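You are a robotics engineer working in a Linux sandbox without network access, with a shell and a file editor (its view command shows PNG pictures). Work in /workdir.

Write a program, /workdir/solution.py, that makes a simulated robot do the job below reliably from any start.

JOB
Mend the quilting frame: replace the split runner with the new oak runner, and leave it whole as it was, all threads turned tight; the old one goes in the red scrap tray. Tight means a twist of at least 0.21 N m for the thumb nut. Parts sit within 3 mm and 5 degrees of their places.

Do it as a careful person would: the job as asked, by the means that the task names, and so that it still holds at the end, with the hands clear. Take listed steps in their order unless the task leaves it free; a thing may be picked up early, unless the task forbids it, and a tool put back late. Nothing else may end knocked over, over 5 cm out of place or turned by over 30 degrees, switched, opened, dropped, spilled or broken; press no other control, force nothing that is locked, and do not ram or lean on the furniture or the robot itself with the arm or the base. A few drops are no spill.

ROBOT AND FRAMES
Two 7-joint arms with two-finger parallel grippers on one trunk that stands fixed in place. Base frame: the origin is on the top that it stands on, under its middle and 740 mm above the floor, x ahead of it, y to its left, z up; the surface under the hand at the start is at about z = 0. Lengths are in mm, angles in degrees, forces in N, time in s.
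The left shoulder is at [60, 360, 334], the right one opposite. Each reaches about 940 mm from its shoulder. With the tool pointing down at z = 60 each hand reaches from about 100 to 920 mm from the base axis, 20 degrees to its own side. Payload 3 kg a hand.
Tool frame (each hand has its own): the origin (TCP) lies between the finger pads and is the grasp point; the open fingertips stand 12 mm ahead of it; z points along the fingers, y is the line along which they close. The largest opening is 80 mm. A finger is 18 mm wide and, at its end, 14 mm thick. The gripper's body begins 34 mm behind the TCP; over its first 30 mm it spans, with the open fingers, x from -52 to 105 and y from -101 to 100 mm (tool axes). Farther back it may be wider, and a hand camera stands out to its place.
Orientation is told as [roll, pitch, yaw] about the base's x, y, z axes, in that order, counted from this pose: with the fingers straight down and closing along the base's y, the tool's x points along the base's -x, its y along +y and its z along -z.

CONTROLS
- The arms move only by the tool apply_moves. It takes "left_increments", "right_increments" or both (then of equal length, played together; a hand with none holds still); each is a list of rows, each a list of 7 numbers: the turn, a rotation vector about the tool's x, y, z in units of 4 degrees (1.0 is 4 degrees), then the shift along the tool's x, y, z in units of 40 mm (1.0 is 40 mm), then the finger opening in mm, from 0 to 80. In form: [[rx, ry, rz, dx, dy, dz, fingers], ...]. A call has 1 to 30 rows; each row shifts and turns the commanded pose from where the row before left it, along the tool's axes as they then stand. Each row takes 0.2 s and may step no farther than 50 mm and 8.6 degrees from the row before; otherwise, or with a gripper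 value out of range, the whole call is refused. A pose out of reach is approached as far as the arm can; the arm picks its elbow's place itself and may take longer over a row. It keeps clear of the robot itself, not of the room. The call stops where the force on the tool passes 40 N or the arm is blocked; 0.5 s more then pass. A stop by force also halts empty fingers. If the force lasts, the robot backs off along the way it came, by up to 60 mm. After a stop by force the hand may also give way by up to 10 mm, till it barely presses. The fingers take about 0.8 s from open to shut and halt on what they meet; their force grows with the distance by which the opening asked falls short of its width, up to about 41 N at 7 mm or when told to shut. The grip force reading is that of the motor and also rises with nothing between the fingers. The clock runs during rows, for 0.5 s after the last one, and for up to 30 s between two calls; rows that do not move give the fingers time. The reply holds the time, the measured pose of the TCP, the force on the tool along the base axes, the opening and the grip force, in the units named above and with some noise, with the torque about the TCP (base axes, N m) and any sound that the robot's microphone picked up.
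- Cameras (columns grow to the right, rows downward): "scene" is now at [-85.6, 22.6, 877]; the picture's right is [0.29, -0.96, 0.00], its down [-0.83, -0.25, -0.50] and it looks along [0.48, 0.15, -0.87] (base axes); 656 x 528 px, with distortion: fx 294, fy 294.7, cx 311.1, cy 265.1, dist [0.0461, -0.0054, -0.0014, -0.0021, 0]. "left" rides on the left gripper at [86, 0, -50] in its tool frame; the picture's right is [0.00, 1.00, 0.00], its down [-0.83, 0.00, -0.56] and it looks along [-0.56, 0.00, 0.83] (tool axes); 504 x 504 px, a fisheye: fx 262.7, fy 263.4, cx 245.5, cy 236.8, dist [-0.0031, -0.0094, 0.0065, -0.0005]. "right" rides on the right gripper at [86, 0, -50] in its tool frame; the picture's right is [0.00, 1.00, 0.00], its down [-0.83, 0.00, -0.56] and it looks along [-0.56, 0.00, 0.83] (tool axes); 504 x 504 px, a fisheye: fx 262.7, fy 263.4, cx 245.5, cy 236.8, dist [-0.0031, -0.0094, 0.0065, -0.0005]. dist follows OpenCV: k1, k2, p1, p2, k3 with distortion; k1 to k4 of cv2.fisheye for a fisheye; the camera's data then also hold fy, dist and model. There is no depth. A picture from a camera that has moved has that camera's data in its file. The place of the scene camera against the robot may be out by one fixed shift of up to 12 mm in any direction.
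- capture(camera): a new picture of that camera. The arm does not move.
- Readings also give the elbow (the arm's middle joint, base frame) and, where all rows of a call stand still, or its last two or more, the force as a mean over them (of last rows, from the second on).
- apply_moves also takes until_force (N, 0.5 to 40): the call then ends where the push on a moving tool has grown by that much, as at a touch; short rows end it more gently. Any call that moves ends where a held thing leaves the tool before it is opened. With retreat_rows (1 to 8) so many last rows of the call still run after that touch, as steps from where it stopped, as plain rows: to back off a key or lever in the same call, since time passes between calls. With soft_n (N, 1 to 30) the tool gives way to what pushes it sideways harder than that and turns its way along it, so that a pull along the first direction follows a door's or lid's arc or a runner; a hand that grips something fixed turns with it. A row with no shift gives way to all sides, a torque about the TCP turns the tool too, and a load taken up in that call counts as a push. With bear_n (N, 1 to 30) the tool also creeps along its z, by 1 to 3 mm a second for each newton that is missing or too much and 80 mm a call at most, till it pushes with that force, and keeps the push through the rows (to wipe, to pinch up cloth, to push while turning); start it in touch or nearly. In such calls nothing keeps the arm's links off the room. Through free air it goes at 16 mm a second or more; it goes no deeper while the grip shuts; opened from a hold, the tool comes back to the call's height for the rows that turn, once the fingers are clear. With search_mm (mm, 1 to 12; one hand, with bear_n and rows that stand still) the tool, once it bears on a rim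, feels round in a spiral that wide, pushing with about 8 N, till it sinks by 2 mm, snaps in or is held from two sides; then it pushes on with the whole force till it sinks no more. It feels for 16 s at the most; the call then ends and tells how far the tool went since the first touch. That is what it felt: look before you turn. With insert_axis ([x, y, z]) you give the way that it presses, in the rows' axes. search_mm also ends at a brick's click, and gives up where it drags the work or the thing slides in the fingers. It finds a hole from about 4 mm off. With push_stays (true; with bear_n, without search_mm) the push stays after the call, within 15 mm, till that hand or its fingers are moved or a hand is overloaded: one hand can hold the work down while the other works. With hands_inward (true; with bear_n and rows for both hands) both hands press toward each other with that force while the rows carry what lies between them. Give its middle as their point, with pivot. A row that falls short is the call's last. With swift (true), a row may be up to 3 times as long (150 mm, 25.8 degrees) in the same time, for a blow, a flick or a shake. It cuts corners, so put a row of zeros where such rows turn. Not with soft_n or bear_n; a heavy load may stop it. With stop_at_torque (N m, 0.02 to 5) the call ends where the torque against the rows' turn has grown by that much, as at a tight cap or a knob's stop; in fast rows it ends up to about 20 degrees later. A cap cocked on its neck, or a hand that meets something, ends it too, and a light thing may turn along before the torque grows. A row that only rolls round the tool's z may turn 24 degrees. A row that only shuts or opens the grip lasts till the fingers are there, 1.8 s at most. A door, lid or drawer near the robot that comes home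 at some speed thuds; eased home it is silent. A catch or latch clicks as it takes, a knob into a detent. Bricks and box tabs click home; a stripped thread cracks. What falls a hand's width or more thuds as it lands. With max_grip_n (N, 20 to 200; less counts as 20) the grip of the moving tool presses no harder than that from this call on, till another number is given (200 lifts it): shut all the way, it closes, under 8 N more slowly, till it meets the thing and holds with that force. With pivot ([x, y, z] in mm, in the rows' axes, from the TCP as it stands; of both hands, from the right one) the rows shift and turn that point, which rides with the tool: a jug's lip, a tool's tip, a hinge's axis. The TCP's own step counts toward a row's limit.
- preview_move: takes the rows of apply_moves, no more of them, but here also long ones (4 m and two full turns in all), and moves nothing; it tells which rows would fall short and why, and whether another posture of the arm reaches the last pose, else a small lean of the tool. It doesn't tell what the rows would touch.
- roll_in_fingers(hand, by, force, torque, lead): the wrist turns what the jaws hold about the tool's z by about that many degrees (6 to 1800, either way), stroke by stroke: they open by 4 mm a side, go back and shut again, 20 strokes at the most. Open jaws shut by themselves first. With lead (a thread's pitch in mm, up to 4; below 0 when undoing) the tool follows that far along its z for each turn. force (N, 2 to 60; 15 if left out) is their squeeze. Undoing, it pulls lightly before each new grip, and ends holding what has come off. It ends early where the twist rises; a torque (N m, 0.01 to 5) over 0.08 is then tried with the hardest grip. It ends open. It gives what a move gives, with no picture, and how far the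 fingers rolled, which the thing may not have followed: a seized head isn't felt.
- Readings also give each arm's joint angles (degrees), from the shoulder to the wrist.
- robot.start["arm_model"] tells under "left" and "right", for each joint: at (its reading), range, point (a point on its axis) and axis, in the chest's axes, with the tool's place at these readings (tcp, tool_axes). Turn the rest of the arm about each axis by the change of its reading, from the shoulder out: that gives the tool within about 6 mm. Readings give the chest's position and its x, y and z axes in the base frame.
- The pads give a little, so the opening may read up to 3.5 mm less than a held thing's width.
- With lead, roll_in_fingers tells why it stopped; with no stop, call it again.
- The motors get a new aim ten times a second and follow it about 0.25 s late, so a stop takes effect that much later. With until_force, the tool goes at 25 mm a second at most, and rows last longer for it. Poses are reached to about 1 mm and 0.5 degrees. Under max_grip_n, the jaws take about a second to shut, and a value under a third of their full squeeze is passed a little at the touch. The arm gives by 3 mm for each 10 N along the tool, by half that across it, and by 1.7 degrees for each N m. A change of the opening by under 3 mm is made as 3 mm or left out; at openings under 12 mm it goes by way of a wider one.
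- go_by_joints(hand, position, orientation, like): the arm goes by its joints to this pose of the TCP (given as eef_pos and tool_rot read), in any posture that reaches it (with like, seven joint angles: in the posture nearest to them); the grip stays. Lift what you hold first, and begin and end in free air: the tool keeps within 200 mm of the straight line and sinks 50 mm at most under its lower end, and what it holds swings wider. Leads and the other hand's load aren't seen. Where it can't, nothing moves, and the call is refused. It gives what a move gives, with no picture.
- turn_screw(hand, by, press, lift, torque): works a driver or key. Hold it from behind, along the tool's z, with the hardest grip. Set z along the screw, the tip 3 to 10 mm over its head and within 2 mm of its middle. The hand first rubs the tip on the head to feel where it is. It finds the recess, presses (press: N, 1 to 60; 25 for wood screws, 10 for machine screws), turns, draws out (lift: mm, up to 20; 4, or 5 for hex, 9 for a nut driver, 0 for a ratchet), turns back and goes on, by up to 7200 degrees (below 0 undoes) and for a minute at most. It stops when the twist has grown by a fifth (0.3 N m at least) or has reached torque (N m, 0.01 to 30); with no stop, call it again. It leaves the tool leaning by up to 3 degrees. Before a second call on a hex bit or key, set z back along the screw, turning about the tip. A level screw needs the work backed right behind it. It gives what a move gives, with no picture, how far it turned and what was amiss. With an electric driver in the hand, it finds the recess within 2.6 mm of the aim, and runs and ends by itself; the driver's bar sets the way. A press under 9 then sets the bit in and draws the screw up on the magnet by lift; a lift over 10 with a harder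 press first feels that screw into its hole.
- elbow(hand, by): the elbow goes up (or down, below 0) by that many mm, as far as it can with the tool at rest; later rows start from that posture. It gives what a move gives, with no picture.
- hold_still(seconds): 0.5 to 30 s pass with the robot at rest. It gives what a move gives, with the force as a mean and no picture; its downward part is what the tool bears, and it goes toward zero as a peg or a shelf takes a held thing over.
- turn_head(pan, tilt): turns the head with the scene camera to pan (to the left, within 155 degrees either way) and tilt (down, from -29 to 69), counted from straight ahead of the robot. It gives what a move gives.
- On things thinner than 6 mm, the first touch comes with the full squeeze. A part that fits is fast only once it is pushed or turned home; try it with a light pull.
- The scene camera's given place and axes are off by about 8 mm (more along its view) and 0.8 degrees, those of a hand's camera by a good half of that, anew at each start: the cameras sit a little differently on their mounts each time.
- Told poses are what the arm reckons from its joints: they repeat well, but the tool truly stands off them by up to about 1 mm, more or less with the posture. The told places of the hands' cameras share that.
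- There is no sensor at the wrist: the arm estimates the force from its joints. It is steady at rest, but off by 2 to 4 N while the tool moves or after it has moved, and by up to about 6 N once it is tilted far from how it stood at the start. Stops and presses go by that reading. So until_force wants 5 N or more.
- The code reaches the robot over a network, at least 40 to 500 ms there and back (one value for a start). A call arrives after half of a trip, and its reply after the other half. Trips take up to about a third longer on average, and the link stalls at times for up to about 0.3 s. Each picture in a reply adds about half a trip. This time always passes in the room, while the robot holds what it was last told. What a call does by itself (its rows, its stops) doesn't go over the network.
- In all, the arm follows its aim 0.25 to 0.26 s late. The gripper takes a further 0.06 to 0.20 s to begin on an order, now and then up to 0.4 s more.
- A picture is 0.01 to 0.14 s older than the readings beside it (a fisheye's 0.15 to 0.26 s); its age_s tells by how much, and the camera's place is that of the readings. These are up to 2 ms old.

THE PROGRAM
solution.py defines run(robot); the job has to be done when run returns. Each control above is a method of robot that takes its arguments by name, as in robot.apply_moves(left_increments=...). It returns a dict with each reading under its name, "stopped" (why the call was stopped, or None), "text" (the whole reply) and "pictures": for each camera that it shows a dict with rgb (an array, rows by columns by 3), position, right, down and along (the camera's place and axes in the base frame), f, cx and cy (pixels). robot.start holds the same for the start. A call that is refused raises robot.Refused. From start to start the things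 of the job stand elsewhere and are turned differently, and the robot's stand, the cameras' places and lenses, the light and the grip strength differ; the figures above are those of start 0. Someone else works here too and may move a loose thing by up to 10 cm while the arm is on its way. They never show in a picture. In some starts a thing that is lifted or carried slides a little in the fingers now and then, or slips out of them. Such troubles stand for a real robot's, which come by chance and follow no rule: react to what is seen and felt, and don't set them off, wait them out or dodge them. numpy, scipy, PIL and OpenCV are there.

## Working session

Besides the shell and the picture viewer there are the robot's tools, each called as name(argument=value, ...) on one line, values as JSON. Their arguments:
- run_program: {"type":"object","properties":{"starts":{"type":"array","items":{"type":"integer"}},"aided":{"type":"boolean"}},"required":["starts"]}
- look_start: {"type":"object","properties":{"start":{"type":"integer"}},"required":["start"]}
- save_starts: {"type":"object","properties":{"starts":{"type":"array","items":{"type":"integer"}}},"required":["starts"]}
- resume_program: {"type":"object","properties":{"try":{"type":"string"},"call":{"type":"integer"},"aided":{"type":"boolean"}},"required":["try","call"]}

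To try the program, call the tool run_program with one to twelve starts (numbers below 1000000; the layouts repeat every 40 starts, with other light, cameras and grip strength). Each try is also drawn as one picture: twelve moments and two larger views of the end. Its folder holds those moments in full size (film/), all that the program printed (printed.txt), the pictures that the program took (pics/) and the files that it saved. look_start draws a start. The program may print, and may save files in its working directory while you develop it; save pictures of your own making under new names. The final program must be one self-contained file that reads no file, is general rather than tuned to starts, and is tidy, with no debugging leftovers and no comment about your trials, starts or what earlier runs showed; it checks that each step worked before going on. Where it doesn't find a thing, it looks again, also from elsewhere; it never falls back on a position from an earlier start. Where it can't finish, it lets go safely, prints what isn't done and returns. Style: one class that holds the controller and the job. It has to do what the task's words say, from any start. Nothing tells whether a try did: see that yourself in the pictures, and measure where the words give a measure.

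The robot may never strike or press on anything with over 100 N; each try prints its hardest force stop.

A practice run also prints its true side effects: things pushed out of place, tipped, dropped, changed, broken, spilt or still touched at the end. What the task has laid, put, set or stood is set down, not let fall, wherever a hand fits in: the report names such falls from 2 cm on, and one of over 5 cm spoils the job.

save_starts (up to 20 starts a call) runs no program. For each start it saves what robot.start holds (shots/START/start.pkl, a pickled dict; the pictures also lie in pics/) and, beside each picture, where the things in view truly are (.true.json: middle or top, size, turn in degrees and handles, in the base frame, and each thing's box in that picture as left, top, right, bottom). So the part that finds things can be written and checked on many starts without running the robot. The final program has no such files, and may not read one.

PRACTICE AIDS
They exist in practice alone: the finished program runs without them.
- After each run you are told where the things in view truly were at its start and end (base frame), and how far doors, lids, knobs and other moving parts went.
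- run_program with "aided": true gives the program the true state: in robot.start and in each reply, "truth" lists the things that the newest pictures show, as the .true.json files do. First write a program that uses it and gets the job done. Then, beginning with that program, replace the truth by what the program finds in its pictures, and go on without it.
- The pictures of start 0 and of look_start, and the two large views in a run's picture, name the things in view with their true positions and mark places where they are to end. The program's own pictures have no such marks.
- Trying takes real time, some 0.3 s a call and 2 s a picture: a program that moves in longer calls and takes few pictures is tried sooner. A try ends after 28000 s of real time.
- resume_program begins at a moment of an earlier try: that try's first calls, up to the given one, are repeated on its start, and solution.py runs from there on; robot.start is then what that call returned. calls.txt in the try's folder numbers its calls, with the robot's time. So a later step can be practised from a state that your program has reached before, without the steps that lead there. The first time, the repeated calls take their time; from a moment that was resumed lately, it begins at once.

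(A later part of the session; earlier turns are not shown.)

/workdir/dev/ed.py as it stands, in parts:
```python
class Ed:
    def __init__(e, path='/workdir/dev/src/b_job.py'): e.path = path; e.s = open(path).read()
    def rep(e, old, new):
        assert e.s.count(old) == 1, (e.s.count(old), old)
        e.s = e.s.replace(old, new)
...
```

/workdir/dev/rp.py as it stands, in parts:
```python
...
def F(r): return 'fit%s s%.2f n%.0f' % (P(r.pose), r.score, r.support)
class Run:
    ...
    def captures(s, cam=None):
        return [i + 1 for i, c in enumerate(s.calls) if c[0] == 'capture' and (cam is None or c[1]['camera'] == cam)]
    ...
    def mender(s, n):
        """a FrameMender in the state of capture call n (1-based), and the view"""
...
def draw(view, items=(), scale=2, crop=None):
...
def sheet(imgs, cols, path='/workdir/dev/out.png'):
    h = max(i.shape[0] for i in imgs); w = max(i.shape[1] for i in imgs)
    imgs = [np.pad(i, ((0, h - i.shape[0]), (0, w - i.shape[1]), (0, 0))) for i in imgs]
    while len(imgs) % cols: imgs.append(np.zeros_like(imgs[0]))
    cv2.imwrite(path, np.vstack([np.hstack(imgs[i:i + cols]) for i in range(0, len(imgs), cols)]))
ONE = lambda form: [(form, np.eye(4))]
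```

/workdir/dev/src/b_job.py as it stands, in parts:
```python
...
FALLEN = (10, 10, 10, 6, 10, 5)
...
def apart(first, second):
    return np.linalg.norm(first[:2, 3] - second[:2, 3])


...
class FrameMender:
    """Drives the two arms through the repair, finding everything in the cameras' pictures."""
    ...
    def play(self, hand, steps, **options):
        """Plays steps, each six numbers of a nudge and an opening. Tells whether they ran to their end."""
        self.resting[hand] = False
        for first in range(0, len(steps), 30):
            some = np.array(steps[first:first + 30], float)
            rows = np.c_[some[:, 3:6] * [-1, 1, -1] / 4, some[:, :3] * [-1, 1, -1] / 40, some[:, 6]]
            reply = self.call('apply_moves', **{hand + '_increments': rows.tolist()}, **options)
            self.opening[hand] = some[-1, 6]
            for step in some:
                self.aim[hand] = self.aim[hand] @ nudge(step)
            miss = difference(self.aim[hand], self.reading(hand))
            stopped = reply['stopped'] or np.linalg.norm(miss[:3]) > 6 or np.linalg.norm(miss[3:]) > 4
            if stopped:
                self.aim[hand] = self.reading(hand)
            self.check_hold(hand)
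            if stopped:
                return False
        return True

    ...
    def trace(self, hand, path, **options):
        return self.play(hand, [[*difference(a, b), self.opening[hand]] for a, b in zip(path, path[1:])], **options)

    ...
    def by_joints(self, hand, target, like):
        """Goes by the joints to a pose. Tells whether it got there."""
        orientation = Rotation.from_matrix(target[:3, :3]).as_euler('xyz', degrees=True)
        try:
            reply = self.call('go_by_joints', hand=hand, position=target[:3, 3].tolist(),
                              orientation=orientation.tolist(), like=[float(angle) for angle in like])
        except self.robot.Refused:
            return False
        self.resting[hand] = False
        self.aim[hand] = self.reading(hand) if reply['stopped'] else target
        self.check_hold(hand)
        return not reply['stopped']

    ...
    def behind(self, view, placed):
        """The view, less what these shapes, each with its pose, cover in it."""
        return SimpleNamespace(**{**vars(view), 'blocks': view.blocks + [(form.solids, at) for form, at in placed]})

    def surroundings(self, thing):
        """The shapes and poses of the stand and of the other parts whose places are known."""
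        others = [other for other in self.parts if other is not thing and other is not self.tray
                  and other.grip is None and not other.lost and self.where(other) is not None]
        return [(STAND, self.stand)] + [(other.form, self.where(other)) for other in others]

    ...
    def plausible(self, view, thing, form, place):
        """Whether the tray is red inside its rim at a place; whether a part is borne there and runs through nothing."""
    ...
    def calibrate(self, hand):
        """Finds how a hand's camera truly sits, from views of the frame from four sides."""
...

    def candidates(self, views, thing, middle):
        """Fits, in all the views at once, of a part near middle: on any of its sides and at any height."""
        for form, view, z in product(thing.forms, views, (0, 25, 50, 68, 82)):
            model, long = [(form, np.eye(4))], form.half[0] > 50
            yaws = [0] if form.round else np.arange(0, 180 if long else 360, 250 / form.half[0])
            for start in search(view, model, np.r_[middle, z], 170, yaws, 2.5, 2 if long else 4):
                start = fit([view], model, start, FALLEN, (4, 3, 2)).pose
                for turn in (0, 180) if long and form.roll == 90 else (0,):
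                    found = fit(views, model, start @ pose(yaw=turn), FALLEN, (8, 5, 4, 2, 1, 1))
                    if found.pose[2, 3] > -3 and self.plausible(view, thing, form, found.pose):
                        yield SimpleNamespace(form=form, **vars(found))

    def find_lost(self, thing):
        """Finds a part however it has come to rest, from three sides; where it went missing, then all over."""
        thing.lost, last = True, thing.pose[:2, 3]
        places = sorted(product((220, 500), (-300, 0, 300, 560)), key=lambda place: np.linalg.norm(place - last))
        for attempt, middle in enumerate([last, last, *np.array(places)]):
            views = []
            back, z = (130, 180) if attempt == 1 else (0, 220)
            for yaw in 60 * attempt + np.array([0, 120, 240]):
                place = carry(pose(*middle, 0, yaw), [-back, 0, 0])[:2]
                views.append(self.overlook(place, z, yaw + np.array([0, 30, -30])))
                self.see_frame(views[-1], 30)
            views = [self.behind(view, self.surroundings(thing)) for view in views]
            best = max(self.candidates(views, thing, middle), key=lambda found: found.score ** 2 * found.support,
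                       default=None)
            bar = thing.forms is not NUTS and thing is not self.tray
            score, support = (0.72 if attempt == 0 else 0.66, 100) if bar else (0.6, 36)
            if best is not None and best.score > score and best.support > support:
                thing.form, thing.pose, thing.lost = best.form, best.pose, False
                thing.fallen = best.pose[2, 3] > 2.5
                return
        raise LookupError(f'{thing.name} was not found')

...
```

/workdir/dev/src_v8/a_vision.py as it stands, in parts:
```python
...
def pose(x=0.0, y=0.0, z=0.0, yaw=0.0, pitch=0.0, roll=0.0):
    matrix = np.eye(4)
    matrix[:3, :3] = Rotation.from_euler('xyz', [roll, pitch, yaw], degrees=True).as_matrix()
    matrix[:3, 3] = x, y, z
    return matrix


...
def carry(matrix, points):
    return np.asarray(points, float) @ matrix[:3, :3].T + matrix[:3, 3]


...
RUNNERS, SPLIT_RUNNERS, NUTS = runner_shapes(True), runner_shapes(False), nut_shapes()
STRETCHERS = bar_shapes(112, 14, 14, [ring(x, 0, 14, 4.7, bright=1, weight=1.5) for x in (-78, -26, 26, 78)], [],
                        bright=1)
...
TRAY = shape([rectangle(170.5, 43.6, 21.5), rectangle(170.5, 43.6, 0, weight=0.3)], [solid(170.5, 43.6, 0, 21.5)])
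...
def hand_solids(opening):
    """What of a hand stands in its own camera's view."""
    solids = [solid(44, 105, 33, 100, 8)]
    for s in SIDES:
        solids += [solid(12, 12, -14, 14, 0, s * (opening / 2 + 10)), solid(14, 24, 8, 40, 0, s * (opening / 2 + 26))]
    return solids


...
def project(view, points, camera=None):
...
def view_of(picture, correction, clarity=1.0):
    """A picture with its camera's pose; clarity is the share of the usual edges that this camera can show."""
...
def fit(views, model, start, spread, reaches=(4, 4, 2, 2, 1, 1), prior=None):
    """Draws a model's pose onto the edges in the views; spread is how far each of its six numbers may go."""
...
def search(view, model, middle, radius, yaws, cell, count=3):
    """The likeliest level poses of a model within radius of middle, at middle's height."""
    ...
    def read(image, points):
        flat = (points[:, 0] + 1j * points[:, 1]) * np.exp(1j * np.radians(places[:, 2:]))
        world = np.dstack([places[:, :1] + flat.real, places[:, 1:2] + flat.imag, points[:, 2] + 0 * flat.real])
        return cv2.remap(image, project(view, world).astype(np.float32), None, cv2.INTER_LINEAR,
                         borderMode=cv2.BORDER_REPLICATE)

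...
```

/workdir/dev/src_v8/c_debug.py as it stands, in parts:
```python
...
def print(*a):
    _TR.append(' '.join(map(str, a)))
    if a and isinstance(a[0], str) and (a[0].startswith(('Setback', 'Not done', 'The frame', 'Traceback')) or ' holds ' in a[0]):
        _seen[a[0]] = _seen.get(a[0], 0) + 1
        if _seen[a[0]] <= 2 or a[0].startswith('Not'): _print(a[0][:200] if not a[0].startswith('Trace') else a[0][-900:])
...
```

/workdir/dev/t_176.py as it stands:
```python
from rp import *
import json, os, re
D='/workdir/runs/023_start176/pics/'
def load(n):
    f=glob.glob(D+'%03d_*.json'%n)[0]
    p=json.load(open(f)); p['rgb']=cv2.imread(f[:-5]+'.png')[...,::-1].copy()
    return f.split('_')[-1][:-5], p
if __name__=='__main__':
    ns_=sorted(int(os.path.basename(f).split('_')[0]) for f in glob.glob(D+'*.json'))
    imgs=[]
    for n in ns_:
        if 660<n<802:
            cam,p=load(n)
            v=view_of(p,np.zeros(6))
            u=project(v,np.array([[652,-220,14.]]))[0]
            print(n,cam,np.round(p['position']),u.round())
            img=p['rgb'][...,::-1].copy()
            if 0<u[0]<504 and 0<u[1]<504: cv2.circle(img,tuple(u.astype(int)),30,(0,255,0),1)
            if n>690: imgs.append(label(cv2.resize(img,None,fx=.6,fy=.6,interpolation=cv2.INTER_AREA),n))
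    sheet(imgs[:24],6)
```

```bash
cd /workdir/dev; cat > t_176c.py <<'EOF'
from t_176 import *
import time
def build():
    start=pickle.load(open('/workdir/shots/176/start.pkl','rb'))
    m=FrameMender(SimpleNamespace(start=start))
    m.stand=pose(253,-29,0,19)
    it=iter([7,11,15,19,23])
    def look(hand,n=None):
        cam,p=load(n or next(it))
        v=view_of(p,m.correction[hand],m.clarity[hand]); v.hand=v.told@np.linalg.inv(m.mount[hand]); v.blocks=[(hand_solids(44),v.hand)]
        return v
    m.look=look; m.travel=lambda *a:None
    mount=m.mount['right'].copy()
    print(m.calibrate('right'), m.correction['right'], m.clarity); m.mount['right']=mount
    m.stand=pose(261,34,0,19)
    m.tray.pose=pose(593,31,0,94)
    t=m.nuts[1]; t.mounted=False; t.lost=True; t.pose=pose(652,-220,0)
    m.split.mounted=False; m.split.pose=pose(593,32,4,94); m.new.mounted=True
    return m,t
if __name__=='__main__':
    m,t=build()
    imgs=[]
    for ns_ in [(661,664,667),(698,701,704),(708,711,714),(717,720,723)]:
        views=[m.look('right',n) for n in ns_]
        c=sorted(m.candidates(views,t,np.array([652,-220.]) if ns_[0]<717 else np.array([500,-300.])),key=lambda f:-f.score**2*f.support)
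        print(ns_)
        for f in c[:4]: print('  ',f.form.roll,F(f),Rotation.from_matrix(f.pose[:3,:3]).as_euler('xyz',degrees=True))
        for yaw in (-34,146):
            f=fit(views,ONE(NUTS[1]),pose(652,-220,0,yaw),FALLEN,(4,2,1,1)); print('   from truth',F(f),[round(fit([v],ONE(NUTS[1]),f.pose,[.01]*6,(1,)).score,2) for v in views])
        for v in views:
            u=project(v,np.array([[652,-220,14.]]))[0].round().astype(int)
            imgs.append(draw(v,[(ONE(c[0].form),c[0].pose)],7,(u[0]-22,u[1]-22,u[0]+22,u[1]+22)))
    sheet(imgs,6)
EOF
python t_176c.py
```

```text
True [ 3.05  0.25  1.29 -0.09 -0.   -0.06] {'right': 1.0, 'left': 1.0}
(661, 664, 667)
   90 fit(651.6 -219.4 0.6 y-34.6) s0.69 n141 [  1.82  -1.75 -34.62]
   180 fit(652.5 -222.5 -2.6 y-0.3) s0.39 n89 [-4.6  10.37 -0.33]
   90 fit(651.1 -224.4 -2.9 y-122.7) s0.37 n76 [  -1.46    0.51 -122.66]
   90 fit(602.4 -85.1 10.1 y7.0) s0.37 n72 [3.54 0.03 6.99]
   from truth fit(651.1 -219.7 0.7 y-33.9) s0.69 n144 [np.float64(0.62), np.float64(0.7), np.float64(0.72)]
   from truth fit(650.2 -221.2 1.5 y144.8) s0.41 n85 [np.float64(0.41), np.float64(0.43), np.float64(0.37)]
(698, 701, 704)
   90 fit(651.9 -223.2 0.1 y-57.8) s0.42 n85 [ -9.2    2.26 -57.78]
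   180 fit(598.2 -73.0 33.9 y0.2) s0.36 n82 [-5.31 -7.77  0.2 ]
   90 fit(658.1 -220.2 2.7 y60.8) s0.36 n73 [-5.18 -0.03 60.81]
   180 fit(655.9 -220.2 6.8 y-0.6) s0.34 n78 [ 5.53 -6.38 -0.63]
   from truth fit(652.4 -220.4 0.2 y-34.7) s0.72 n150 [np.float64(0.67), np.float64(0.63), np.float64(0.78)]
   from truth fit(651.9 -221.6 0.8 y147.4) s0.44 n89 [np.float64(0.39), np.float64(0.47), np.float64(0.45)]
(708, 711, 714)
   90 fit(650.9 -223.3 -0.8 y146.2) s0.59 n122 [ -3.86  -0.1  146.22]
   180 fit(650.1 -223.9 -2.3 y-0.1) s0.42 n97 [-0.84  2.46 -0.1 ]
   90 fit(649.0 -219.7 -1.6 y57.0) s0.34 n68 [-1.94 -0.32 56.97]
   180 fit(644.8 -215.9 -2.1 y0.3) s0.32 n74 [-0.81 -1.32  0.3 ]
   from truth fit(652.4 -220.9 -0.2 y-33.3) s0.76 n162 [np.float64(0.86), np.float64(0.75), np.float64(0.65)]
   from truth fit(650.4 -224.1 -0.5 y146.3) s0.53 n113 [np.float64(0.56), np.float64(0.58), np.float64(0.45)]
(717, 720, 723)
   0 fit(402.7 -125.4 -0.1 y-0.0) s0.91 n110 [ 0.15  0.63 -0.04]
   0 fit(402.6 -125.0 -0.4 y-0.1) s0.91 n110 [ 1.04  0.8  -0.05]
   0 fit(402.6 -125.1 -0.3 y0.1) s0.90 n108 [0.76 0.66 0.13]
   0 fit(402.6 -125.1 -0.3 y0.0) s0.90 n108 [0.85 0.73 0.04]
   from truth fit(652.4 -220.5 0.4 y-34.2) s0.80 n152 [np.float64(0.87), np.float64(0.73), np.float64(0.75)]
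   from truth fit(650.3 -223.6 -0.2 y143.6) s0.50 n113 [np.float64(0.55), np.float64(0.42), np.float64(0.49)]
```

View /workdir/dev/out.png

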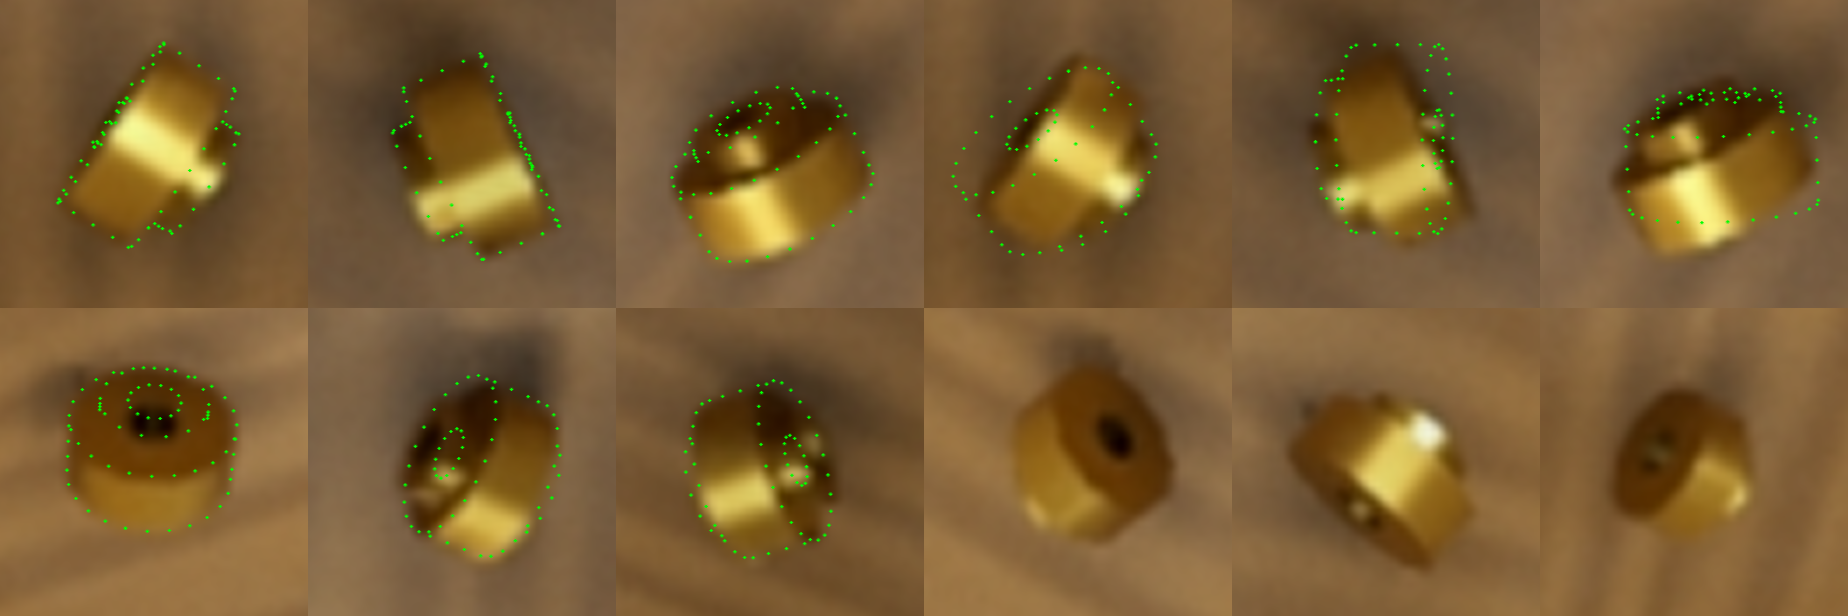

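```bash
cd /workdir; for f in runs/02[12]*/trace.txt; do echo -n "$(basename $(dirname $f)): "; grep -a "held_twist\|>tighten" $f | sed -e 's/.*>tighten.*/|/' -e 's/.*-> //' | tr -d '\n'; echo; done; grep -a -A45 ">tighten" runs/022_start163/trace.txt | head -70 | cut -c1-170
```

```text
021_start144: |-0.01 0.19 0.31 |0.04 -0.12 0.36 |0.21 0.36 |0.05 -0.17 0.23 0.37 
021_start145: |0.04 0.05 0.19 0.22 0.11 -0.11 0.17 0.24 -0.03 0.05 -0.11 0.37 |-0.11 0.26 0.24 0.15 0.01 0.10 0.21 0.15 -0.08 -0.14 0.27 |0.29 |0.04 -0.08 0.05 0.26 0.20 -0.08 -0.15 0.28 0.14 0.21 -0.07 -0.05 0.26 0.05 0.22 -0.10 0.17 0.29 
021_start146: |0.09 0.14 0.03 -0.18 0.13 0.16 0.03 -0.04 -0.11 0.25 0.25 0.05 -0.10 -0.12 0.24 0.14 0.19 -0.12 -0.21 0.33 |-0.02 -0.07 0.37 |0.04 -0.04 0.23 0.20 0.19 0.04 -0.09 0.30 |-0.05 0.07 0.35 
021_start147: |0.29 |0.04 -0.12 0.34 |0.17 0.10 0.41 |0.05 -0.23 0.32 
021_start148: 
021_start149: |0.21 0.13 0.07 -0.12 0.32 |0.20 0.27 -0.15 -0.23 0.36 |0.17 -0.15 0.33 |-0.14 0.24 0.16 0.08 -0.09 0.25 0.16 0.06 -0.01 -0.11 0.32 
021_start150: |0.35 |0.26 0.30 |0.27 0.28 |0.20 0.25 -0.07 -0.15 0.09 0.01 0.10 -0.08 0.08 0.35 
021_start151: |0.20 -0.04 0.14 0.38 |0.17 0.32 |0.30 |-0.09 0.08 0.24 0.20 0.16 -0.02 0.20 0.19 0.06 0.17 -0.06 0.27 
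021_start152: |0.06 0.43 |0.11 0.24 0.16 0.14 -0.09 0.27 0.18 0.02 -0.06 0.01 0.40 |0.22 0.17 0.28 |0.29 
021_start153: |0.09 0.18 -0.02 0.06 -0.01 0.16 -0.04 0.22 0.10 0.25 0.12 -0.09 0.13 0.19 0.16 -0.01 -0.05 0.42 |0.27 0.26 0.01 -0.08 0.28 0.26 -0.02 -0.01 -0.04 0.25 0.16 -0.18 0.11 -0.04 0.15 0.12 0.04 0.27 |0.04 0.05 0.33 |-0.13 -0.03 -0.08 0.30 
021_start154: |0.11 0.11 0.05 0.03 0.21 0.10 -0.09 0.20 -0.05 0.12 0.18 -0.09 0.24 0.12 0.28 |0.27 0.24 0.03 -0.08 0.11 0.22 0.11 -0.10 -0.10 0.22 0.19 0.09 -0.08 -0.14 0.29 |0.12 -0.20 0.29 |0.07 -0.05 0.19 0.22 0.20 0.07 0.01 0.36 
021_start155: |0.02 -0.02 0.21 0.25 0.08 0.02 0.26 0.12 0.02 0.08 0.06 0.24 0.16 -0.04 -0.02 0.20 0.24 0.06 0.00 -0.09 0.19 0.25 |-0.05 0.19 0.20 0.04 -0.05 0.14 0.12 -0.06 -0.03 0.02 0.23 0.16 -0.04 -0.02 0.15 0.28 |0.13 0.36 |-0.03 0.22 0.28 
022_start122: |0.27 0.45 |-0.12 0.24 0.27 0.20 0.02 0.14 0.28 |-0.09 0.21 0.27 0.13 0.10 0.14 0.15 0.20 -0.04 -0.06 0.31 |0.25 0.11 -0.05 0.07 0.21 0.04 -0.06 0.16 0.02 0.14 0.03 -0.22 0.21 0.06 0.28 
022_start142: |0.31 |0.03 -0.07 0.16 0.18 0.23 0.08 0.15 0.18 0.05 0.18 -0.07 0.15 0.30 |-0.09 0.19 0.33 |0.30 
022_start148: |0.37 |0.14 0.30 |-0.11 0.33 |0.21 -0.04 -0.03 0.45 
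022_start156: |0.25 0.18 0.02 0.25 0.11 0.11 -0.01 0.30 |0.05 -0.08 0.25 0.23 0.05 -0.06 0.30 |0.23 0.18 0.18 0.04 -0.08 0.27 0.18 -0.01 -0.14 0.24 0.24 0.10 -0.03 -0.02 0.20 0.20 0.05 -0.02 -0.12 0.33 |0.06 -0.07 0.24 0.13 0.03 -0.24 0.35 
022_start157: |0.17 0.28 |0.24 0.16 0.08 -0.17 0.30 |0.16 0.12 -0.09 -0.03 0.44 |0.18 0.17 0.08 -0.14 0.25 0.24 0.06 0.01 -0.18 0.22 0.02 0.03 -0.02 -0.12 0.26 
022_start158: |0.34 |0.37 |0.24 0.23 0.26 -0.03 -0.07 0.23 0.20 -0.10 -0.01 0.18 0.13 0.01 -0.17 -0.09 0.16 0.28 |-0.04 0.03 0.39 
022_start159: |0.15 0.08 0.02 0.26 0.36 |0.11 0.28 |0.10 -0.01 0.22 0.18 0.09 -0.03 0.37 |0.26 0.36 
022_start160: |-0.12 0.00 0.20 0.16 0.14 -0.03 0.25 0.23 0.07 -0.15 -0.11 0.19 0.17 0.00 -0.03 -0.13 0.32 |0.09 0.29 |0.28 |0.31 
022_start161: |-0.09 0.29 |0.19 0.38 |0.03 0.21 0.27 0.15 0.16 -0.10 0.25 0.12 0.08 0.02 -0.05 0.45 |0.18 0.17 0.02 0.15 0.29 
022_start162: |0.22 0.14 -0.10 0.11 0.29 |-0.11 0.22 0.21 0.15 0.03 -0.01 0.35 |-0.08 0.22 0.40 |0.29 
022_start163: |0.24 0.29 |0.26 0.11 -0.17 0.42 |-0.11 -0.02 0.27 0.34 |0.15 0.27 0.27 0.06 -0.16 0.19 0.18 0.14 -0.01 -0.11 0.34 
022_start164: |0.21 0.23 0.04 0.19 0.30 |0.09 0.15 0.27 0.13 -0.02 0.18 0.30 |0.23 0.02 -0.08 0.30 |-0.11 0.06 0.29 
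  808.7 #519 >tighten thumb nut 1
  810.5 #522  see_frame view -> True (309.0 44.8 0.1 y39.5)
  810.5 #522  see_mounted view thumb nut 1 [1,1,0.10,0.05] -> fit(355.5 184.2 89.8 y39.5) s0.77 n39 d0.19 
  813.5 #525  settle right (355.5 184.2 122.8 y60.0) -> None [ 0.01 -0.08  0.39 -0.15 -0.22  0.  ]
  816.1 #526  touch_down right 104.77 8.00 -> 104.28 (355.4 184.2 104.3 y60.0) F[2.0, 0.3, 0.3] w44.3
  822.1 #527  stroke right thumb nut 1 -300.00 22.00 -> None (356.9 183.2 104.5 y-41.9) F[2.3, -1.0, -0.5] w27.2 g20 T0.08 q94
  828.9 #528  stroke right thumb nut 1 -300.00 22.00 -> None (356.8 184.0 104.0 y-51.2) F[2.4, 2.7, 0.0] w27.6 g19 T0.19 q102
  835.8 #529  stroke right thumb nut 1 -300.00 22.00 -> None (357.0 183.7 102.9 y-52.1) F[1.5, 0.4, 0.1] w27.6 g19 T-0.12 q102
  842.5 #530  stroke right thumb nut 1 -300.00 22.00 -> None (357.1 183.4 101.4 y-53.2) F[0.9, -3.0, 0.3] w27.6 g20 T-0.03 q103
  849.3 #531  stroke right thumb nut 1 -300.00 22.00 -> None (356.9 183.4 100.9 y-53.1) F[1.5, -2.9, 0.1] w27.4 g19 T0.12 q103
  856.1 #532  stroke right thumb nut 1 -300.00 22.00 -> None (356.6 183.6 99.4 y-53.2) F[0.5, -3.1, 0.0] w27.4 g19 T0.11 q103
  862.7 #533  stroke right thumb nut 1 -300.00 22.00 -> None (357.0 183.7 98.7 y-52.7) F[2.1, -0.2, -0.5] w27.4 g19 T0.21 q102
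  867.6 #534  stroke right thumb nut 1 -137.60 22.00 -> None (356.6 184.1 98.6 y-40.4) F[1.9, 0.3, -0.5] w27.0 g20 T0.10 q92
  870.5 #535  stroke right thumb nut 1 -8 42.00 -> None (356.4 184.1 97.6 y-47.8) F[3.8, 1.6, -1.0] w26.8 g40 T0.59 q98
  873.0 #537  held_twist right -> 0.24 
  875.2 #538  stroke right thumb nut 1 -8 42.00 -> None (356.0 184.1 98.0 y-25.4) F[-0.2, -0.4, -0.2] w26.8 g40 T0.43 q78
  877.0 #540  held_twist right -> 0.29 
  880.0 #544  see_frame view -> True (308.7 44.0 0.2 y39.1)
  880.0 #544   see_mounted view thumb nut 1 -> fit(356.4 183.3 82.0 y39.1) s0.77 n38 d0.70 
  880.0 #544  sits view thumb nut 1 -> True 
thumb nut 1 holds 0.29 N m
  880.0 #544 tighten -> None 
  880.0 #544 >transfer thumb nut 2 seat
  880.0 #544  >take thumb nut 2 seat
  884.5 #548    recognise view (429.2 -234.9 0.0 y-156.9) 130 2.00 0 [10,10,1.50,0.10] f -> fit(429.3 -235.0 0.0 y-156.8) s0.92 n46 d0.62 
  884.5 #548   see_loose view thumb nut 2 -> True 
  887.4 #552    recognise view (429.3 -235.0 0.0 y-156.8) 130 2.00 0 [10,10,1.50,0.10] f -> fit(429.6 -235.2 -0.0 y-157.0) s0.84 n42 d0.69 
  887.4 #552   see_loose view thumb nut 2 -> True 
  891.4 #556   settle right (429.6 -235.2 33.0 y-60.0) -> None [ 0.11 -0.26  0.05 -0.05 -0.   -0.03]
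  894.0 #557   touch_down right 14.99 8.00 -> 15.24 (429.2 -235.0 15.2 y-60.0) F[1.3, 0.3, -0.2] w43.7
  895.9 #560   follow view thumb nut 2 -> None [  0.38   0.03 -15.19  -0.05  -0.01  -0.03] looks [  0.55   0.02 -15.22  -0.01  -0.29  -0.03]
  897.2 #561   draw_off right (429.3 -234.8 27.5 y-60.0) 8.00 -> None (429.4 -234.7 27.6 y-60.0) F[1.5, 0.5, -2.0] w27.2
  898.8 #562  take -> right 
  898.8 #562  >put_on right
  902.9 #565   follow view thumb nut 2 -> None [  0.38   0.03 -15.19  -0.05  -0.01  -0.03] looks [  0.55   0.02 -15.22  -0.01  -0.29  -0.03]
  902.9 #565   see_frame view -> True (309.0 44.1 0.3 y39.1)
  902.9 #565   studs view -> (308.7 44.0 0.3 y39.0) [-0.27  0.15  0.    0.    0.   -0.06]
  905.3 #568   follow view thumb nut 2 -> None [  0.38   0.03 -15.19  -0.05  -0.01  -0.03] looks [  0.55   0.02 -15.22  -0.01  -0.29  -0.03]
  905.3 #568   see_frame view -> True (308.6 43.8 0.6 y39.0)
  914.2 #579    settle right (454.6 62.0 115.5 y7.1) -> None [ 0.01  0.25 -0.27  0.14 -0.15  0.05]
  916.0 #580    touch_down right 106.54 8.00 -> 106.81 (455.2 62.4 106.8 y7.0) F[2.1, 0.6, -0.6] w27.2
  916.8 #582    follow view thumb nut 2 -> None [  0.38   0.03 -15.19  -0.05  -0.01  -0.03] looks [  0.55   0.02 -15.22  -0.01  -0.29  -0.03]
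  916.8 #582   enter right (454.9 62.1 90.0 y7.1) 96.35 -> True top 91.9
  918.1 #583   touch_down right 100.24 5.00 -> 104.68 (454.6 62.5 104.7 y7.1) F[1.7, 0.4, 0.0] w27.2
  919.1 #584   let_go right 90.05 -> None (454.6 62.5 104.6 y7.1) F[1.8, 0.6, -0.3] w34.2
  921.8 #588   see_frame view -> True (308.9 44.1 0.4 y39.1)
--
  921.8 #588 >tighten thumb nut 2
  923.6 #591  see_frame view -> True (308.9 44.1 0.4 y39.1)
  923.6 #591  see_mounted view thumb nut 2 [1,1,0.10,0.05] -> fit(454.4 62.3 90.0 y39.1) s0.80 n40 d0.17 
  926.6 #594  settle right (454.4 62.3 123.0 y0.0) -> None [-0.16  0.01 -0.82 -0.17  0.21  0.06]
  929.4 #595  touch_down right 105.04 8.00 -> 104.57 (454.6 62.5 104.6 y-0.1) F[1.8, -0.3, -0.5] w44.3
  935.8 #596  stroke right thumb nut 2 -300.00 22.00 -> None (455.0 63.0 104.3 y-56.1) F[0.0, 0.0, 0.3] w26.8 g20 T0.22 q99
  942.6 #597  stroke right thumb nut 2 -300.00 22.00 -> None (455.8 62.0 104.1 y-60.0) F[1.1, -0.3, 1.0] w26.8 g19 T-0.01 q101
  949.5 #598  stroke right thumb nut 2 -300.00 22.00 -> None (455.6 62.0 102.3 y-62.0) F[0.1, -0.9, -0.4] w27.0 g20 T0.21 q103
  956.3 #599  stroke right thumb nut 2 -300.00 22.00 -> None (455.4 61.6 102.1 y-62.2) F[0.8, -2.6, -0.5] w26.8 g19 T0.22 q103
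  963.3 #600  stroke right thumb nut 2 -300.00 22.00 -> None (455.1 62.2 100.9 y-61.6) F[0.5, 0.4, -0.4] w26.8 g20 T0.08 q102
  970.0 #601  stroke right thumb nut 2 -300.00 22.00 -> None (455.8 61.7 100.1 y-62.3) F[1.5, -3.3, -0.4] w26.8 g20 T0.19 q103
  976.8 #602  stroke right thumb nut 2 -300.00 22.00 -> None (455.4 62.3 99.3 y-61.9) F[0.2, -0.5, 0.4] w26.8 g20 T0.20 q103
  981.3 #603  stroke right thumb nut 2 -137.60 22.00 -> None (454.8 62.2 98.8 y-48.9) F[0.5, -0.6, -0.3] w27.2 g20 T0.42 q91
  983.3 #604  stroke right thumb nut 2 -8 42.00 -> None (454.8 62.5 98.0 y-56.5) F[1.0, -0.8, -0.4] w27.2 g40 T0.58 q98
  985.0 #606  held_twist right -> 0.26 
  987.2 #607  stroke right thumb nut 2 -8 42.00 -> None (454.8 62.2 98.9 y-34.9) F[1.6, -0.3, 0.0] w27.2 g40 T0.43 q78
  989.0 #609  held_twist right -> 0.11 
  991.0 #610  stroke right thumb nut 2 -8 42.00 -> None (455.2 62.1 98.4 y-43.4) F[4.1, -0.1, 0.0] w26.6 g40 T0.07 q86
  992.7 #612  held_twist right -> -0.17 
  994.6 #613  stroke right thumb nut 2 -8 42.00 -> None (454.8 62.5 98.4 y-50.4) F[2.2, -0.5, -0.5] w26.6 g40 T0.67 q92
  996.3 #615  held_twist right -> 0.42 
  999.3 #619  see_frame view -> True (308.9 44.4 0.3 y38.8)
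  999.3 #619   see_mounted view thumb nut 2 -> fit(454.7 61.9 82.0 y38.8) s0.75 n38 d0.76 
```

```bash
cd /workdir; awk '{print $4}' runs/023_start173/calls.txt | tail -420 | uniq -c | awk '{printf "%s:%s ", $2, $1}' | sed 's/apply_moves/m/g;s/go_by_joints/J/g;s/capture/C/g'; echo; cat dev/s_tip.py | head -60
```

```text
m:2 C:1 m:90 C:1 J:1 m:2 C:1 m:3 C:1 m:17 C:1 m:2 J:1 m:1 C:1 m:2 C:1 m:14 C:1 m:5 C:1 m:2 C:1 m:78 C:1 J:1 m:2 C:1 m:3 C:1 m:4 C:1 m:4 J:1 m:1 C:1 J:1 m:1 C:1 J:1 m:1 C:1 J:1 m:2 C:1 m:3 C:1 m:6 C:1 m:2 J:1 m:1 C:1 m:2 C:1 m:16 C:1 m:5 C:1 m:2 C:1 m:29 C:1 J:4 m:2 C:1 m:3 C:1 m:4 C:1 m:2 J:1 m:1 C:1 m:2 C:1 m:6 C:1 m:5 C:1 m:2 C:1 m:23 C:1 J:2 m:2 C:1 m:3 C:1 m:7 J:1 m:1 C:1 J:1 
VERBOSE = False
def SCHEDULE(thing, target, rng): return []
def _end(self, off):
    old = FrameMender.best_grip
    def bg(self, thing, source, goals, obstacles, hands=HANDS):
        c = old(self, thing, source, goals, obstacles, hands)
        if thing is self.new and source is thing.pose and thing.grip is None and self.force:
            c.grip = pose(off, 0, -19, heading(c.grip)); c.tool = source @ np.linalg.inv(c.grip)
        return c
    FrameMender.best_grip = bg
    self.force = True
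    try: self.transfer(self.new, 'spot')
    finally: FrameMender.best_grip = old
def _steps(self):
    return [('find', self.prepare, ()), ('new', self.transfer, (self.new, 'spot')), ('a', _end, (self, 140)), ('a', _end, (self, -140))]
FrameMender.steps = _steps
_oa = FrameMender.attempt
FrameMender.attempt = lambda self, m, *a, times=2: _oa(self, m, *a, times=times)
_oi = FrameMender.__init__
def _init(self, robot):
    if 'left' not in robot.start.get('pictures', {}) or 'right' not in robot.start['pictures']:
        pics = {c: robot.capture(camera=c)['pictures'][c] for c in ('left', 'right')}
        robot.start = {**robot.start, 'pictures': pics}
        _LOG['start'] = dict(robot.start)
    _oi(self, robot)
FrameMender.__init__ = _init
```

```bash
cd /workdir/dev; cp -r src src_v9; cat ed.py; python - <<'EOF'
from ed import Ed
with Ed() as e:
    old = open('src/b_job.py').read()
    a = old.index('    def candidates(self, views, thing, middle):')
    b = old.index('    def find_lost(self, thing):')
    e.rep(old[a:b], '''    def guesses(self, views, thing, middle):
        """Shapes and poses in which single views show a part near middle: on any of its sides and at any height."""
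        for form, view, z in product(thing.forms, views, (0, 25, 50, 68, 82)):
            model, long = [(form, np.eye(4))], form.half[0] > 50
            yaws = [0] if form.round else np.arange(0, 180 if long else 360, 250 / form.half[0])
            for start in search(view, model, np.r_[middle, z], 170, yaws, 2.5, 2 if long else 4):
                start = fit([view], model, start, FALLEN, (4, 3, 2)).pose
                for turn in (0, 180) if long and form.roll == 90 else (0,):
                    yield form, start @ pose(yaw=turn)

    def ranked(self, views, thing, guesses):
        """The plausible fits of a part to all the views at once, from guesses of its shape and pose; the best first."""
        fits = []
        for form, start in guesses:
            found = fit(views, [(form, np.eye(4))], start, FALLEN, (8, 5, 4, 2, 1, 1))
            if found.pose[2, 3] > -3 and any(self.plausible(view, thing, form, found.pose) for view in views):
                fits.append(SimpleNamespace(form=form, **vars(found)))
        return sorted(fits, key=lambda found: -found.score ** 2 * found.support)

    def best_candidate(self, views, thing, middle):
        """The best fit of a part near middle, or None. A nut is tried every way round in its likeliest places."""
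        fits = self.ranked(views, thing, self.guesses(views, thing, middle))
        if thing.forms is NUTS:
            again, centres = [(found.form, found.pose) for found in fits[:1]], []
            for found in fits:
                centre = carry(found.pose, [0, 0, found.form.half[2]])
                if len(centres) < 4 and all(np.linalg.norm(centre - other) > 12 for other in centres):
                    centres.append(centre)
            for (x, y, z), form in product(centres, NUTS):
                yaws = (0,) if form.round else range(0, 360, 15)
                again += [(form, pose(x, y, max(0, z - form.half[2]), yaw)) for yaw in yaws]
            fits = self.ranked(views, thing, again)
        return fits[0] if fits else None

''')
    e.rep('''            best = max(self.candidates(views, thing, middle), key=lambda found: found.score ** 2 * found.support,
                       default=None)
''', '''            best = self.best_candidate(views, thing, middle)
''')
EOF
cat > t_176d.py <<'EOF'
from t_176c import *
m,t=build()
m.nuts[2].mounted=False; m.nuts[2].pose=pose(402.7,-125.4,0)
for ns_ in [(661,664,667),(698,701,704),(708,711,714),(717,720,723),(727,730,733)]:
    views=[m.look('right',n) for n in ns_]
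    t0=time.time()
    f=m.best_candidate(views,t,np.array([652,-220.]) if ns_[0]<717 else np.array([500,-300.]) if ns_[0]<727 else np.array([500,0.]))
    print(ns_,f.form.roll,F(f),time.time()-t0)
EOF
python t_176d.py
```

```text
class Ed:
    def __init__(e, path='/workdir/dev/src/b_job.py'): e.path = path; e.s = open(path).read()
    def rep(e, old, new):
        assert e.s.count(old) == 1, (e.s.count(old), old)
        e.s = e.s.replace(old, new)
    def cut(e, start, end, new):
        assert e.s.count(start) == 1, (e.s.count(start), start)
        a = e.s.index(start); b = e.s.index(end, a)
        e.s = e.s[:a] + new + e.s[b:]
    def __enter__(e): return e
    def __exit__(e, t, *a):
        if t is None: open(e.path, 'w').write(e.s)
True [ 3.05  0.25  1.29 -0.09 -0.   -0.06] {'right': 1.0, 'left': 1.0}
(661, 664, 667) 90 fit(651.7 -219.4 0.6 y-33.9) s0.69 n143 17.370386362075806
(698, 701, 704) 90 fit(652.6 -220.5 0.4 y-34.2) s0.72 n150 13.902483940124512
(708, 711, 714) 90 fit(652.4 -220.9 -0.2 y-32.8) s0.76 n162 14.365780591964722
(717, 720, 723) 90 fit(652.3 -220.5 0.4 y-33.6) s0.80 n152 14.810773134231567
(727, 730, 733) 0 fit(322.5 -125.1 0.4 y-0.0) s0.90 n87 15.690039157867432
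```

```bash
cd /workdir/dev; nproc; ls ../runs | cut -d_ -f1 | uniq -c | tr '\n' ' '; cat > t_lost.py <<'EOF'
from rp import *
import re, os, multiprocessing as mp
cv2.setNumThreads(1)
def cases():
    for d in sorted(glob.glob('/workdir/runs/0*/trace.txt')):
        name=d.split('/')[-2]
        if int(name[:3])<14 or not os.path.exists(d.replace('trace.txt','log.pkl')): continue
        txt=open(d,errors='ignore').read().split('\n')
        for i,l in enumerate(txt):
            m=re.search(r'#(\d+) +>find_lost (thumb nut \d)',l)
            if m:
                end=next((x for x in txt[i+1:] if ('find_lost ->' in x or 'Setback' in x)),'')
                yield name,int(m.group(1)),m.group(2),end[-60:]
def one(c):
    name,n,tn,end=c
    try:
        R=Run(name)
        caps=[k for k in R.captures() if k>n][:3]
        views=[R.mender(k)[1] for k in caps]
        m,_=R.mender(caps[-1])
        for t in m.parts:
            fs={'thu':NUTS,'str':STRETCHERS,'sou':RUNNERS,'new':RUNNERS,'spl':SPLIT_RUNNERS,'scr':[TRAY]}[t.name[:3]]
            t.forms=fs; t.form=fs[0]
        t=next(t for t in m.parts if t.name==tn)
        views=[m.behind(v,m.surroundings(t)) for v in views]
        mid=t.pose[:2,3]
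        g=list(m.guesses(views,t,mid)); m.guesses=lambda *a:g
        old=m.ranked(views,t,g)[0]; new=m.best_candidate(views,t,mid)
        rest=[x for x in g if apart(x[1],new.pose)>35]
        m.guesses=lambda *a:rest
        fo=[f for f in m.ranked(views,t,rest) if apart(f.pose,new.pose)>25][0]; fn=m.best_candidate(views,t,mid)
        return '%s %d old r%d %s | new r%d %s | false %.2f -> %.2f n%.0f d%.0f'%(name,n,old.form.roll,F(old),new.form.roll,F(new),fo.score,fn.score,fn.support,apart(fn.pose,new.pose))
    except Exception as e: return '%s %d ERR %r'%(name,n,e)
if __name__=='__main__':
    cs=list(cases()); print(len(cs))
    with mp.Pool(os.cpu_count()) as p:
        for r in p.imap(one,cs): print(r,flush=True)
EOF
OMP_NUM_THREADS=1 OPENBLAS_NUM_THREADS=1 timeout 570 python t_lost.py > lost.txt; cat lost.txt | cut -c1-190
```

```text
2
      1 002       1 004       1 005       1 006       3 007       6 008      12 009      12 010       1 011      12 012      12 013       3 014      12 015       6 016       1 017       1 018      12 019      12 020      12 021      12 022      12 023 150
014_start3 305 old r180 fit(525.5 -118.0 -0.9 y-2.5) s0.71 n165 | new r180 fit(525.6 -117.9 -0.8 y-5.3) s0.71 n165 | false 0.38 -> 0.50 n74 d217
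014_start3 383 old r180 fit(692.9 21.2 -1.2 y-0.3) s0.47 n70 | new r90 fit(382.9 -297.8 -0.8 y-71.3) s0.55 n116 | false 0.47 -> 0.50 n74 d443
014_start3 423 old r180 fit(381.0 -299.9 4.7 y0.2) s0.41 n90 | new r90 fit(377.4 -301.2 -0.2 y-99.9) s0.73 n127 | false 0.38 -> 0.41 n87 d154
014_start3 436 old r180 fit(522.9 -344.6 17.5 y0.1) s0.45 n98 | new r90 fit(377.4 -301.5 -0.5 y-99.9) s0.77 n135 | false 0.45 -> 0.55 n74 d157
014_start3 449 old r180 fit(380.7 -306.9 11.5 y-0.5) s0.42 n91 | new r90 fit(378.4 -306.9 1.0 y-93.9) s0.54 n84 | false 0.40 -> 0.56 n76 d151
014_start3 462 old r90 fit(377.5 -300.9 -0.0 y-99.5) s0.71 n124 | new r90 fit(377.4 -301.1 0.0 y-99.1) s0.72 n124 | false 0.37 -> 0.41 n87 d153
014_start3 475 old r90 fit(377.6 -301.0 -0.2 y-99.1) s0.75 n130 | new r90 fit(377.6 -301.2 -0.1 y-98.6) s0.76 n131 | false 0.34 -> 0.51 n90 d148
014_start3 488 old r180 fit(381.9 -298.1 5.4 y-0.8) s0.36 n81 | new r90 fit(377.5 -301.0 -0.4 y-98.9) s0.78 n135 | false 0.36 -> 0.44 n68 d156
014_start3 501 old r180 fit(527.0 -347.6 14.0 y-0.1) s0.40 n83 | new r90 fit(377.4 -301.2 0.1 y-99.5) s0.74 n128 | false 0.40 -> 0.51 n67 d161
014_start3 514 old r180 fit(380.5 -299.9 4.6 y0.7) s0.38 n86 | new r90 fit(377.4 -301.1 -0.0 y-98.3) s0.76 n132 | false 0.36 -> 0.49 n89 d149
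014_start3 527 old r180 fit(512.4 -342.3 28.0 y0.5) s0.42 n97 | new r90 fit(377.2 -301.3 -0.3 y-98.5) s0.77 n134 | false 0.42 -> 0.49 n89 d148
014_start3 540 old r90 fit(377.8 -301.1 -0.4 y-99.3) s0.78 n135 | new r90 fit(377.8 -301.3 -0.5 y-99.7) s0.77 n136 | false 0.37 -> 0.45 n72 d201
014_start3 553 old r90 fit(371.6 -302.2 10.6 y-107.0) s0.40 n80 | new r90 fit(377.7 -300.9 0.0 y-98.9) s0.77 n134 | false 0.36 -> 0.42 n90 d159
014_start3 566 old r180 fit(380.8 -309.4 13.5 y0.3) s0.39 n86 | new r90 fit(377.3 -301.0 -0.5 y-98.8) s0.76 n133 | false 0.36 -> 0.44 n82 d158
014_start3 579 old r90 fit(377.4 -301.0 0.0 y-99.4) s0.77 n134 | new r90 fit(377.3 -301.3 -0.0 y-100.0) s0.78 n135 | false 0.37 -> 0.43 n91 d152
014_start3 592 old r180 fit(381.4 -299.2 5.4 y1.2) s0.40 n90 | new r90 fit(377.7 -301.3 -0.0 y-99.5) s0.77 n134 | false 0.37 -> 0.42 n89 d151
014_start3 605 old r90 fit(377.5 -307.9 15.2 y43.9) s0.38 n84 | new r90 fit(377.3 -301.3 -0.2 y-100.5) s0.73 n127 | false 0.37 -> 0.42 n87 d153
014_start3 618 old r90 fit(383.6 -313.6 20.1 y54.9) s0.43 n86 | new r90 fit(377.3 -301.3 -0.4 y-99.8) s0.72 n125 | false 0.37 -> 0.42 n88 d155
014_start3 631 old r90 fit(377.2 -301.0 -0.4 y-98.7) s0.73 n127 | new r90 fit(377.2 -301.4 -0.4 y-101.3) s0.74 n132 | false 0.36 -> 0.46 n91 d159
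014_start3 644 old r90 fit(377.6 -300.9 -0.1 y-98.9) s0.74 n129 | new r90 fit(377.5 -301.2 -0.2 y-100.3) s0.76 n135 | false 0.35 -> 0.41 n86 d153
014_start3 657 old r180 fit(381.5 -300.2 5.1 y-0.9) s0.40 n90 | new r90 fit(377.4 -301.3 -0.2 y-98.8) s0.79 n137 | false 0.43 -> 0.45 n79 d152
014_start3 670 old r90 fit(376.6 -306.6 16.1 y-4.7) s0.42 n88 | new r90 fit(377.8 -301.2 0.5 y-97.3) s0.76 n129 | false 0.40 -> 0.45 n78 d151
014_start3 683 old r180 fit(384.1 -305.3 17.0 y0.5) s0.39 n88 | new r90 fit(377.6 -301.3 -0.2 y-99.7) s0.75 n131 | false 0.36 -> 0.43 n85 d157
014_start3 696 old r90 fit(376.6 -302.1 6.5 y130.7) s0.42 n89 | new r90 fit(377.4 -301.1 -0.0 y-98.7) s0.78 n135 | false 0.36 -> 0.45 n84 d158
```

```bash
cd /workdir/dev; sed -i "s/cs=list(cases()); print(len(cs))/cs=[c for c in cases() if c[0]!='014_start3']; import collections; cnt=collections.Counter(); cs=[c for c in cs if (cnt.update([c[0]]) or cnt[c[0]]<=6)]; print(len(cs))/" t_lost.py; OMP_NUM_THREADS=1 OPENBLAS_NUM_THREADS=1 python t_lost.py > lost.txt 2>&1; echo done
```

```text
Still running in the background as job /tmp/bash_jobs.1000/c50b99b617e7 (pid 11372).
```

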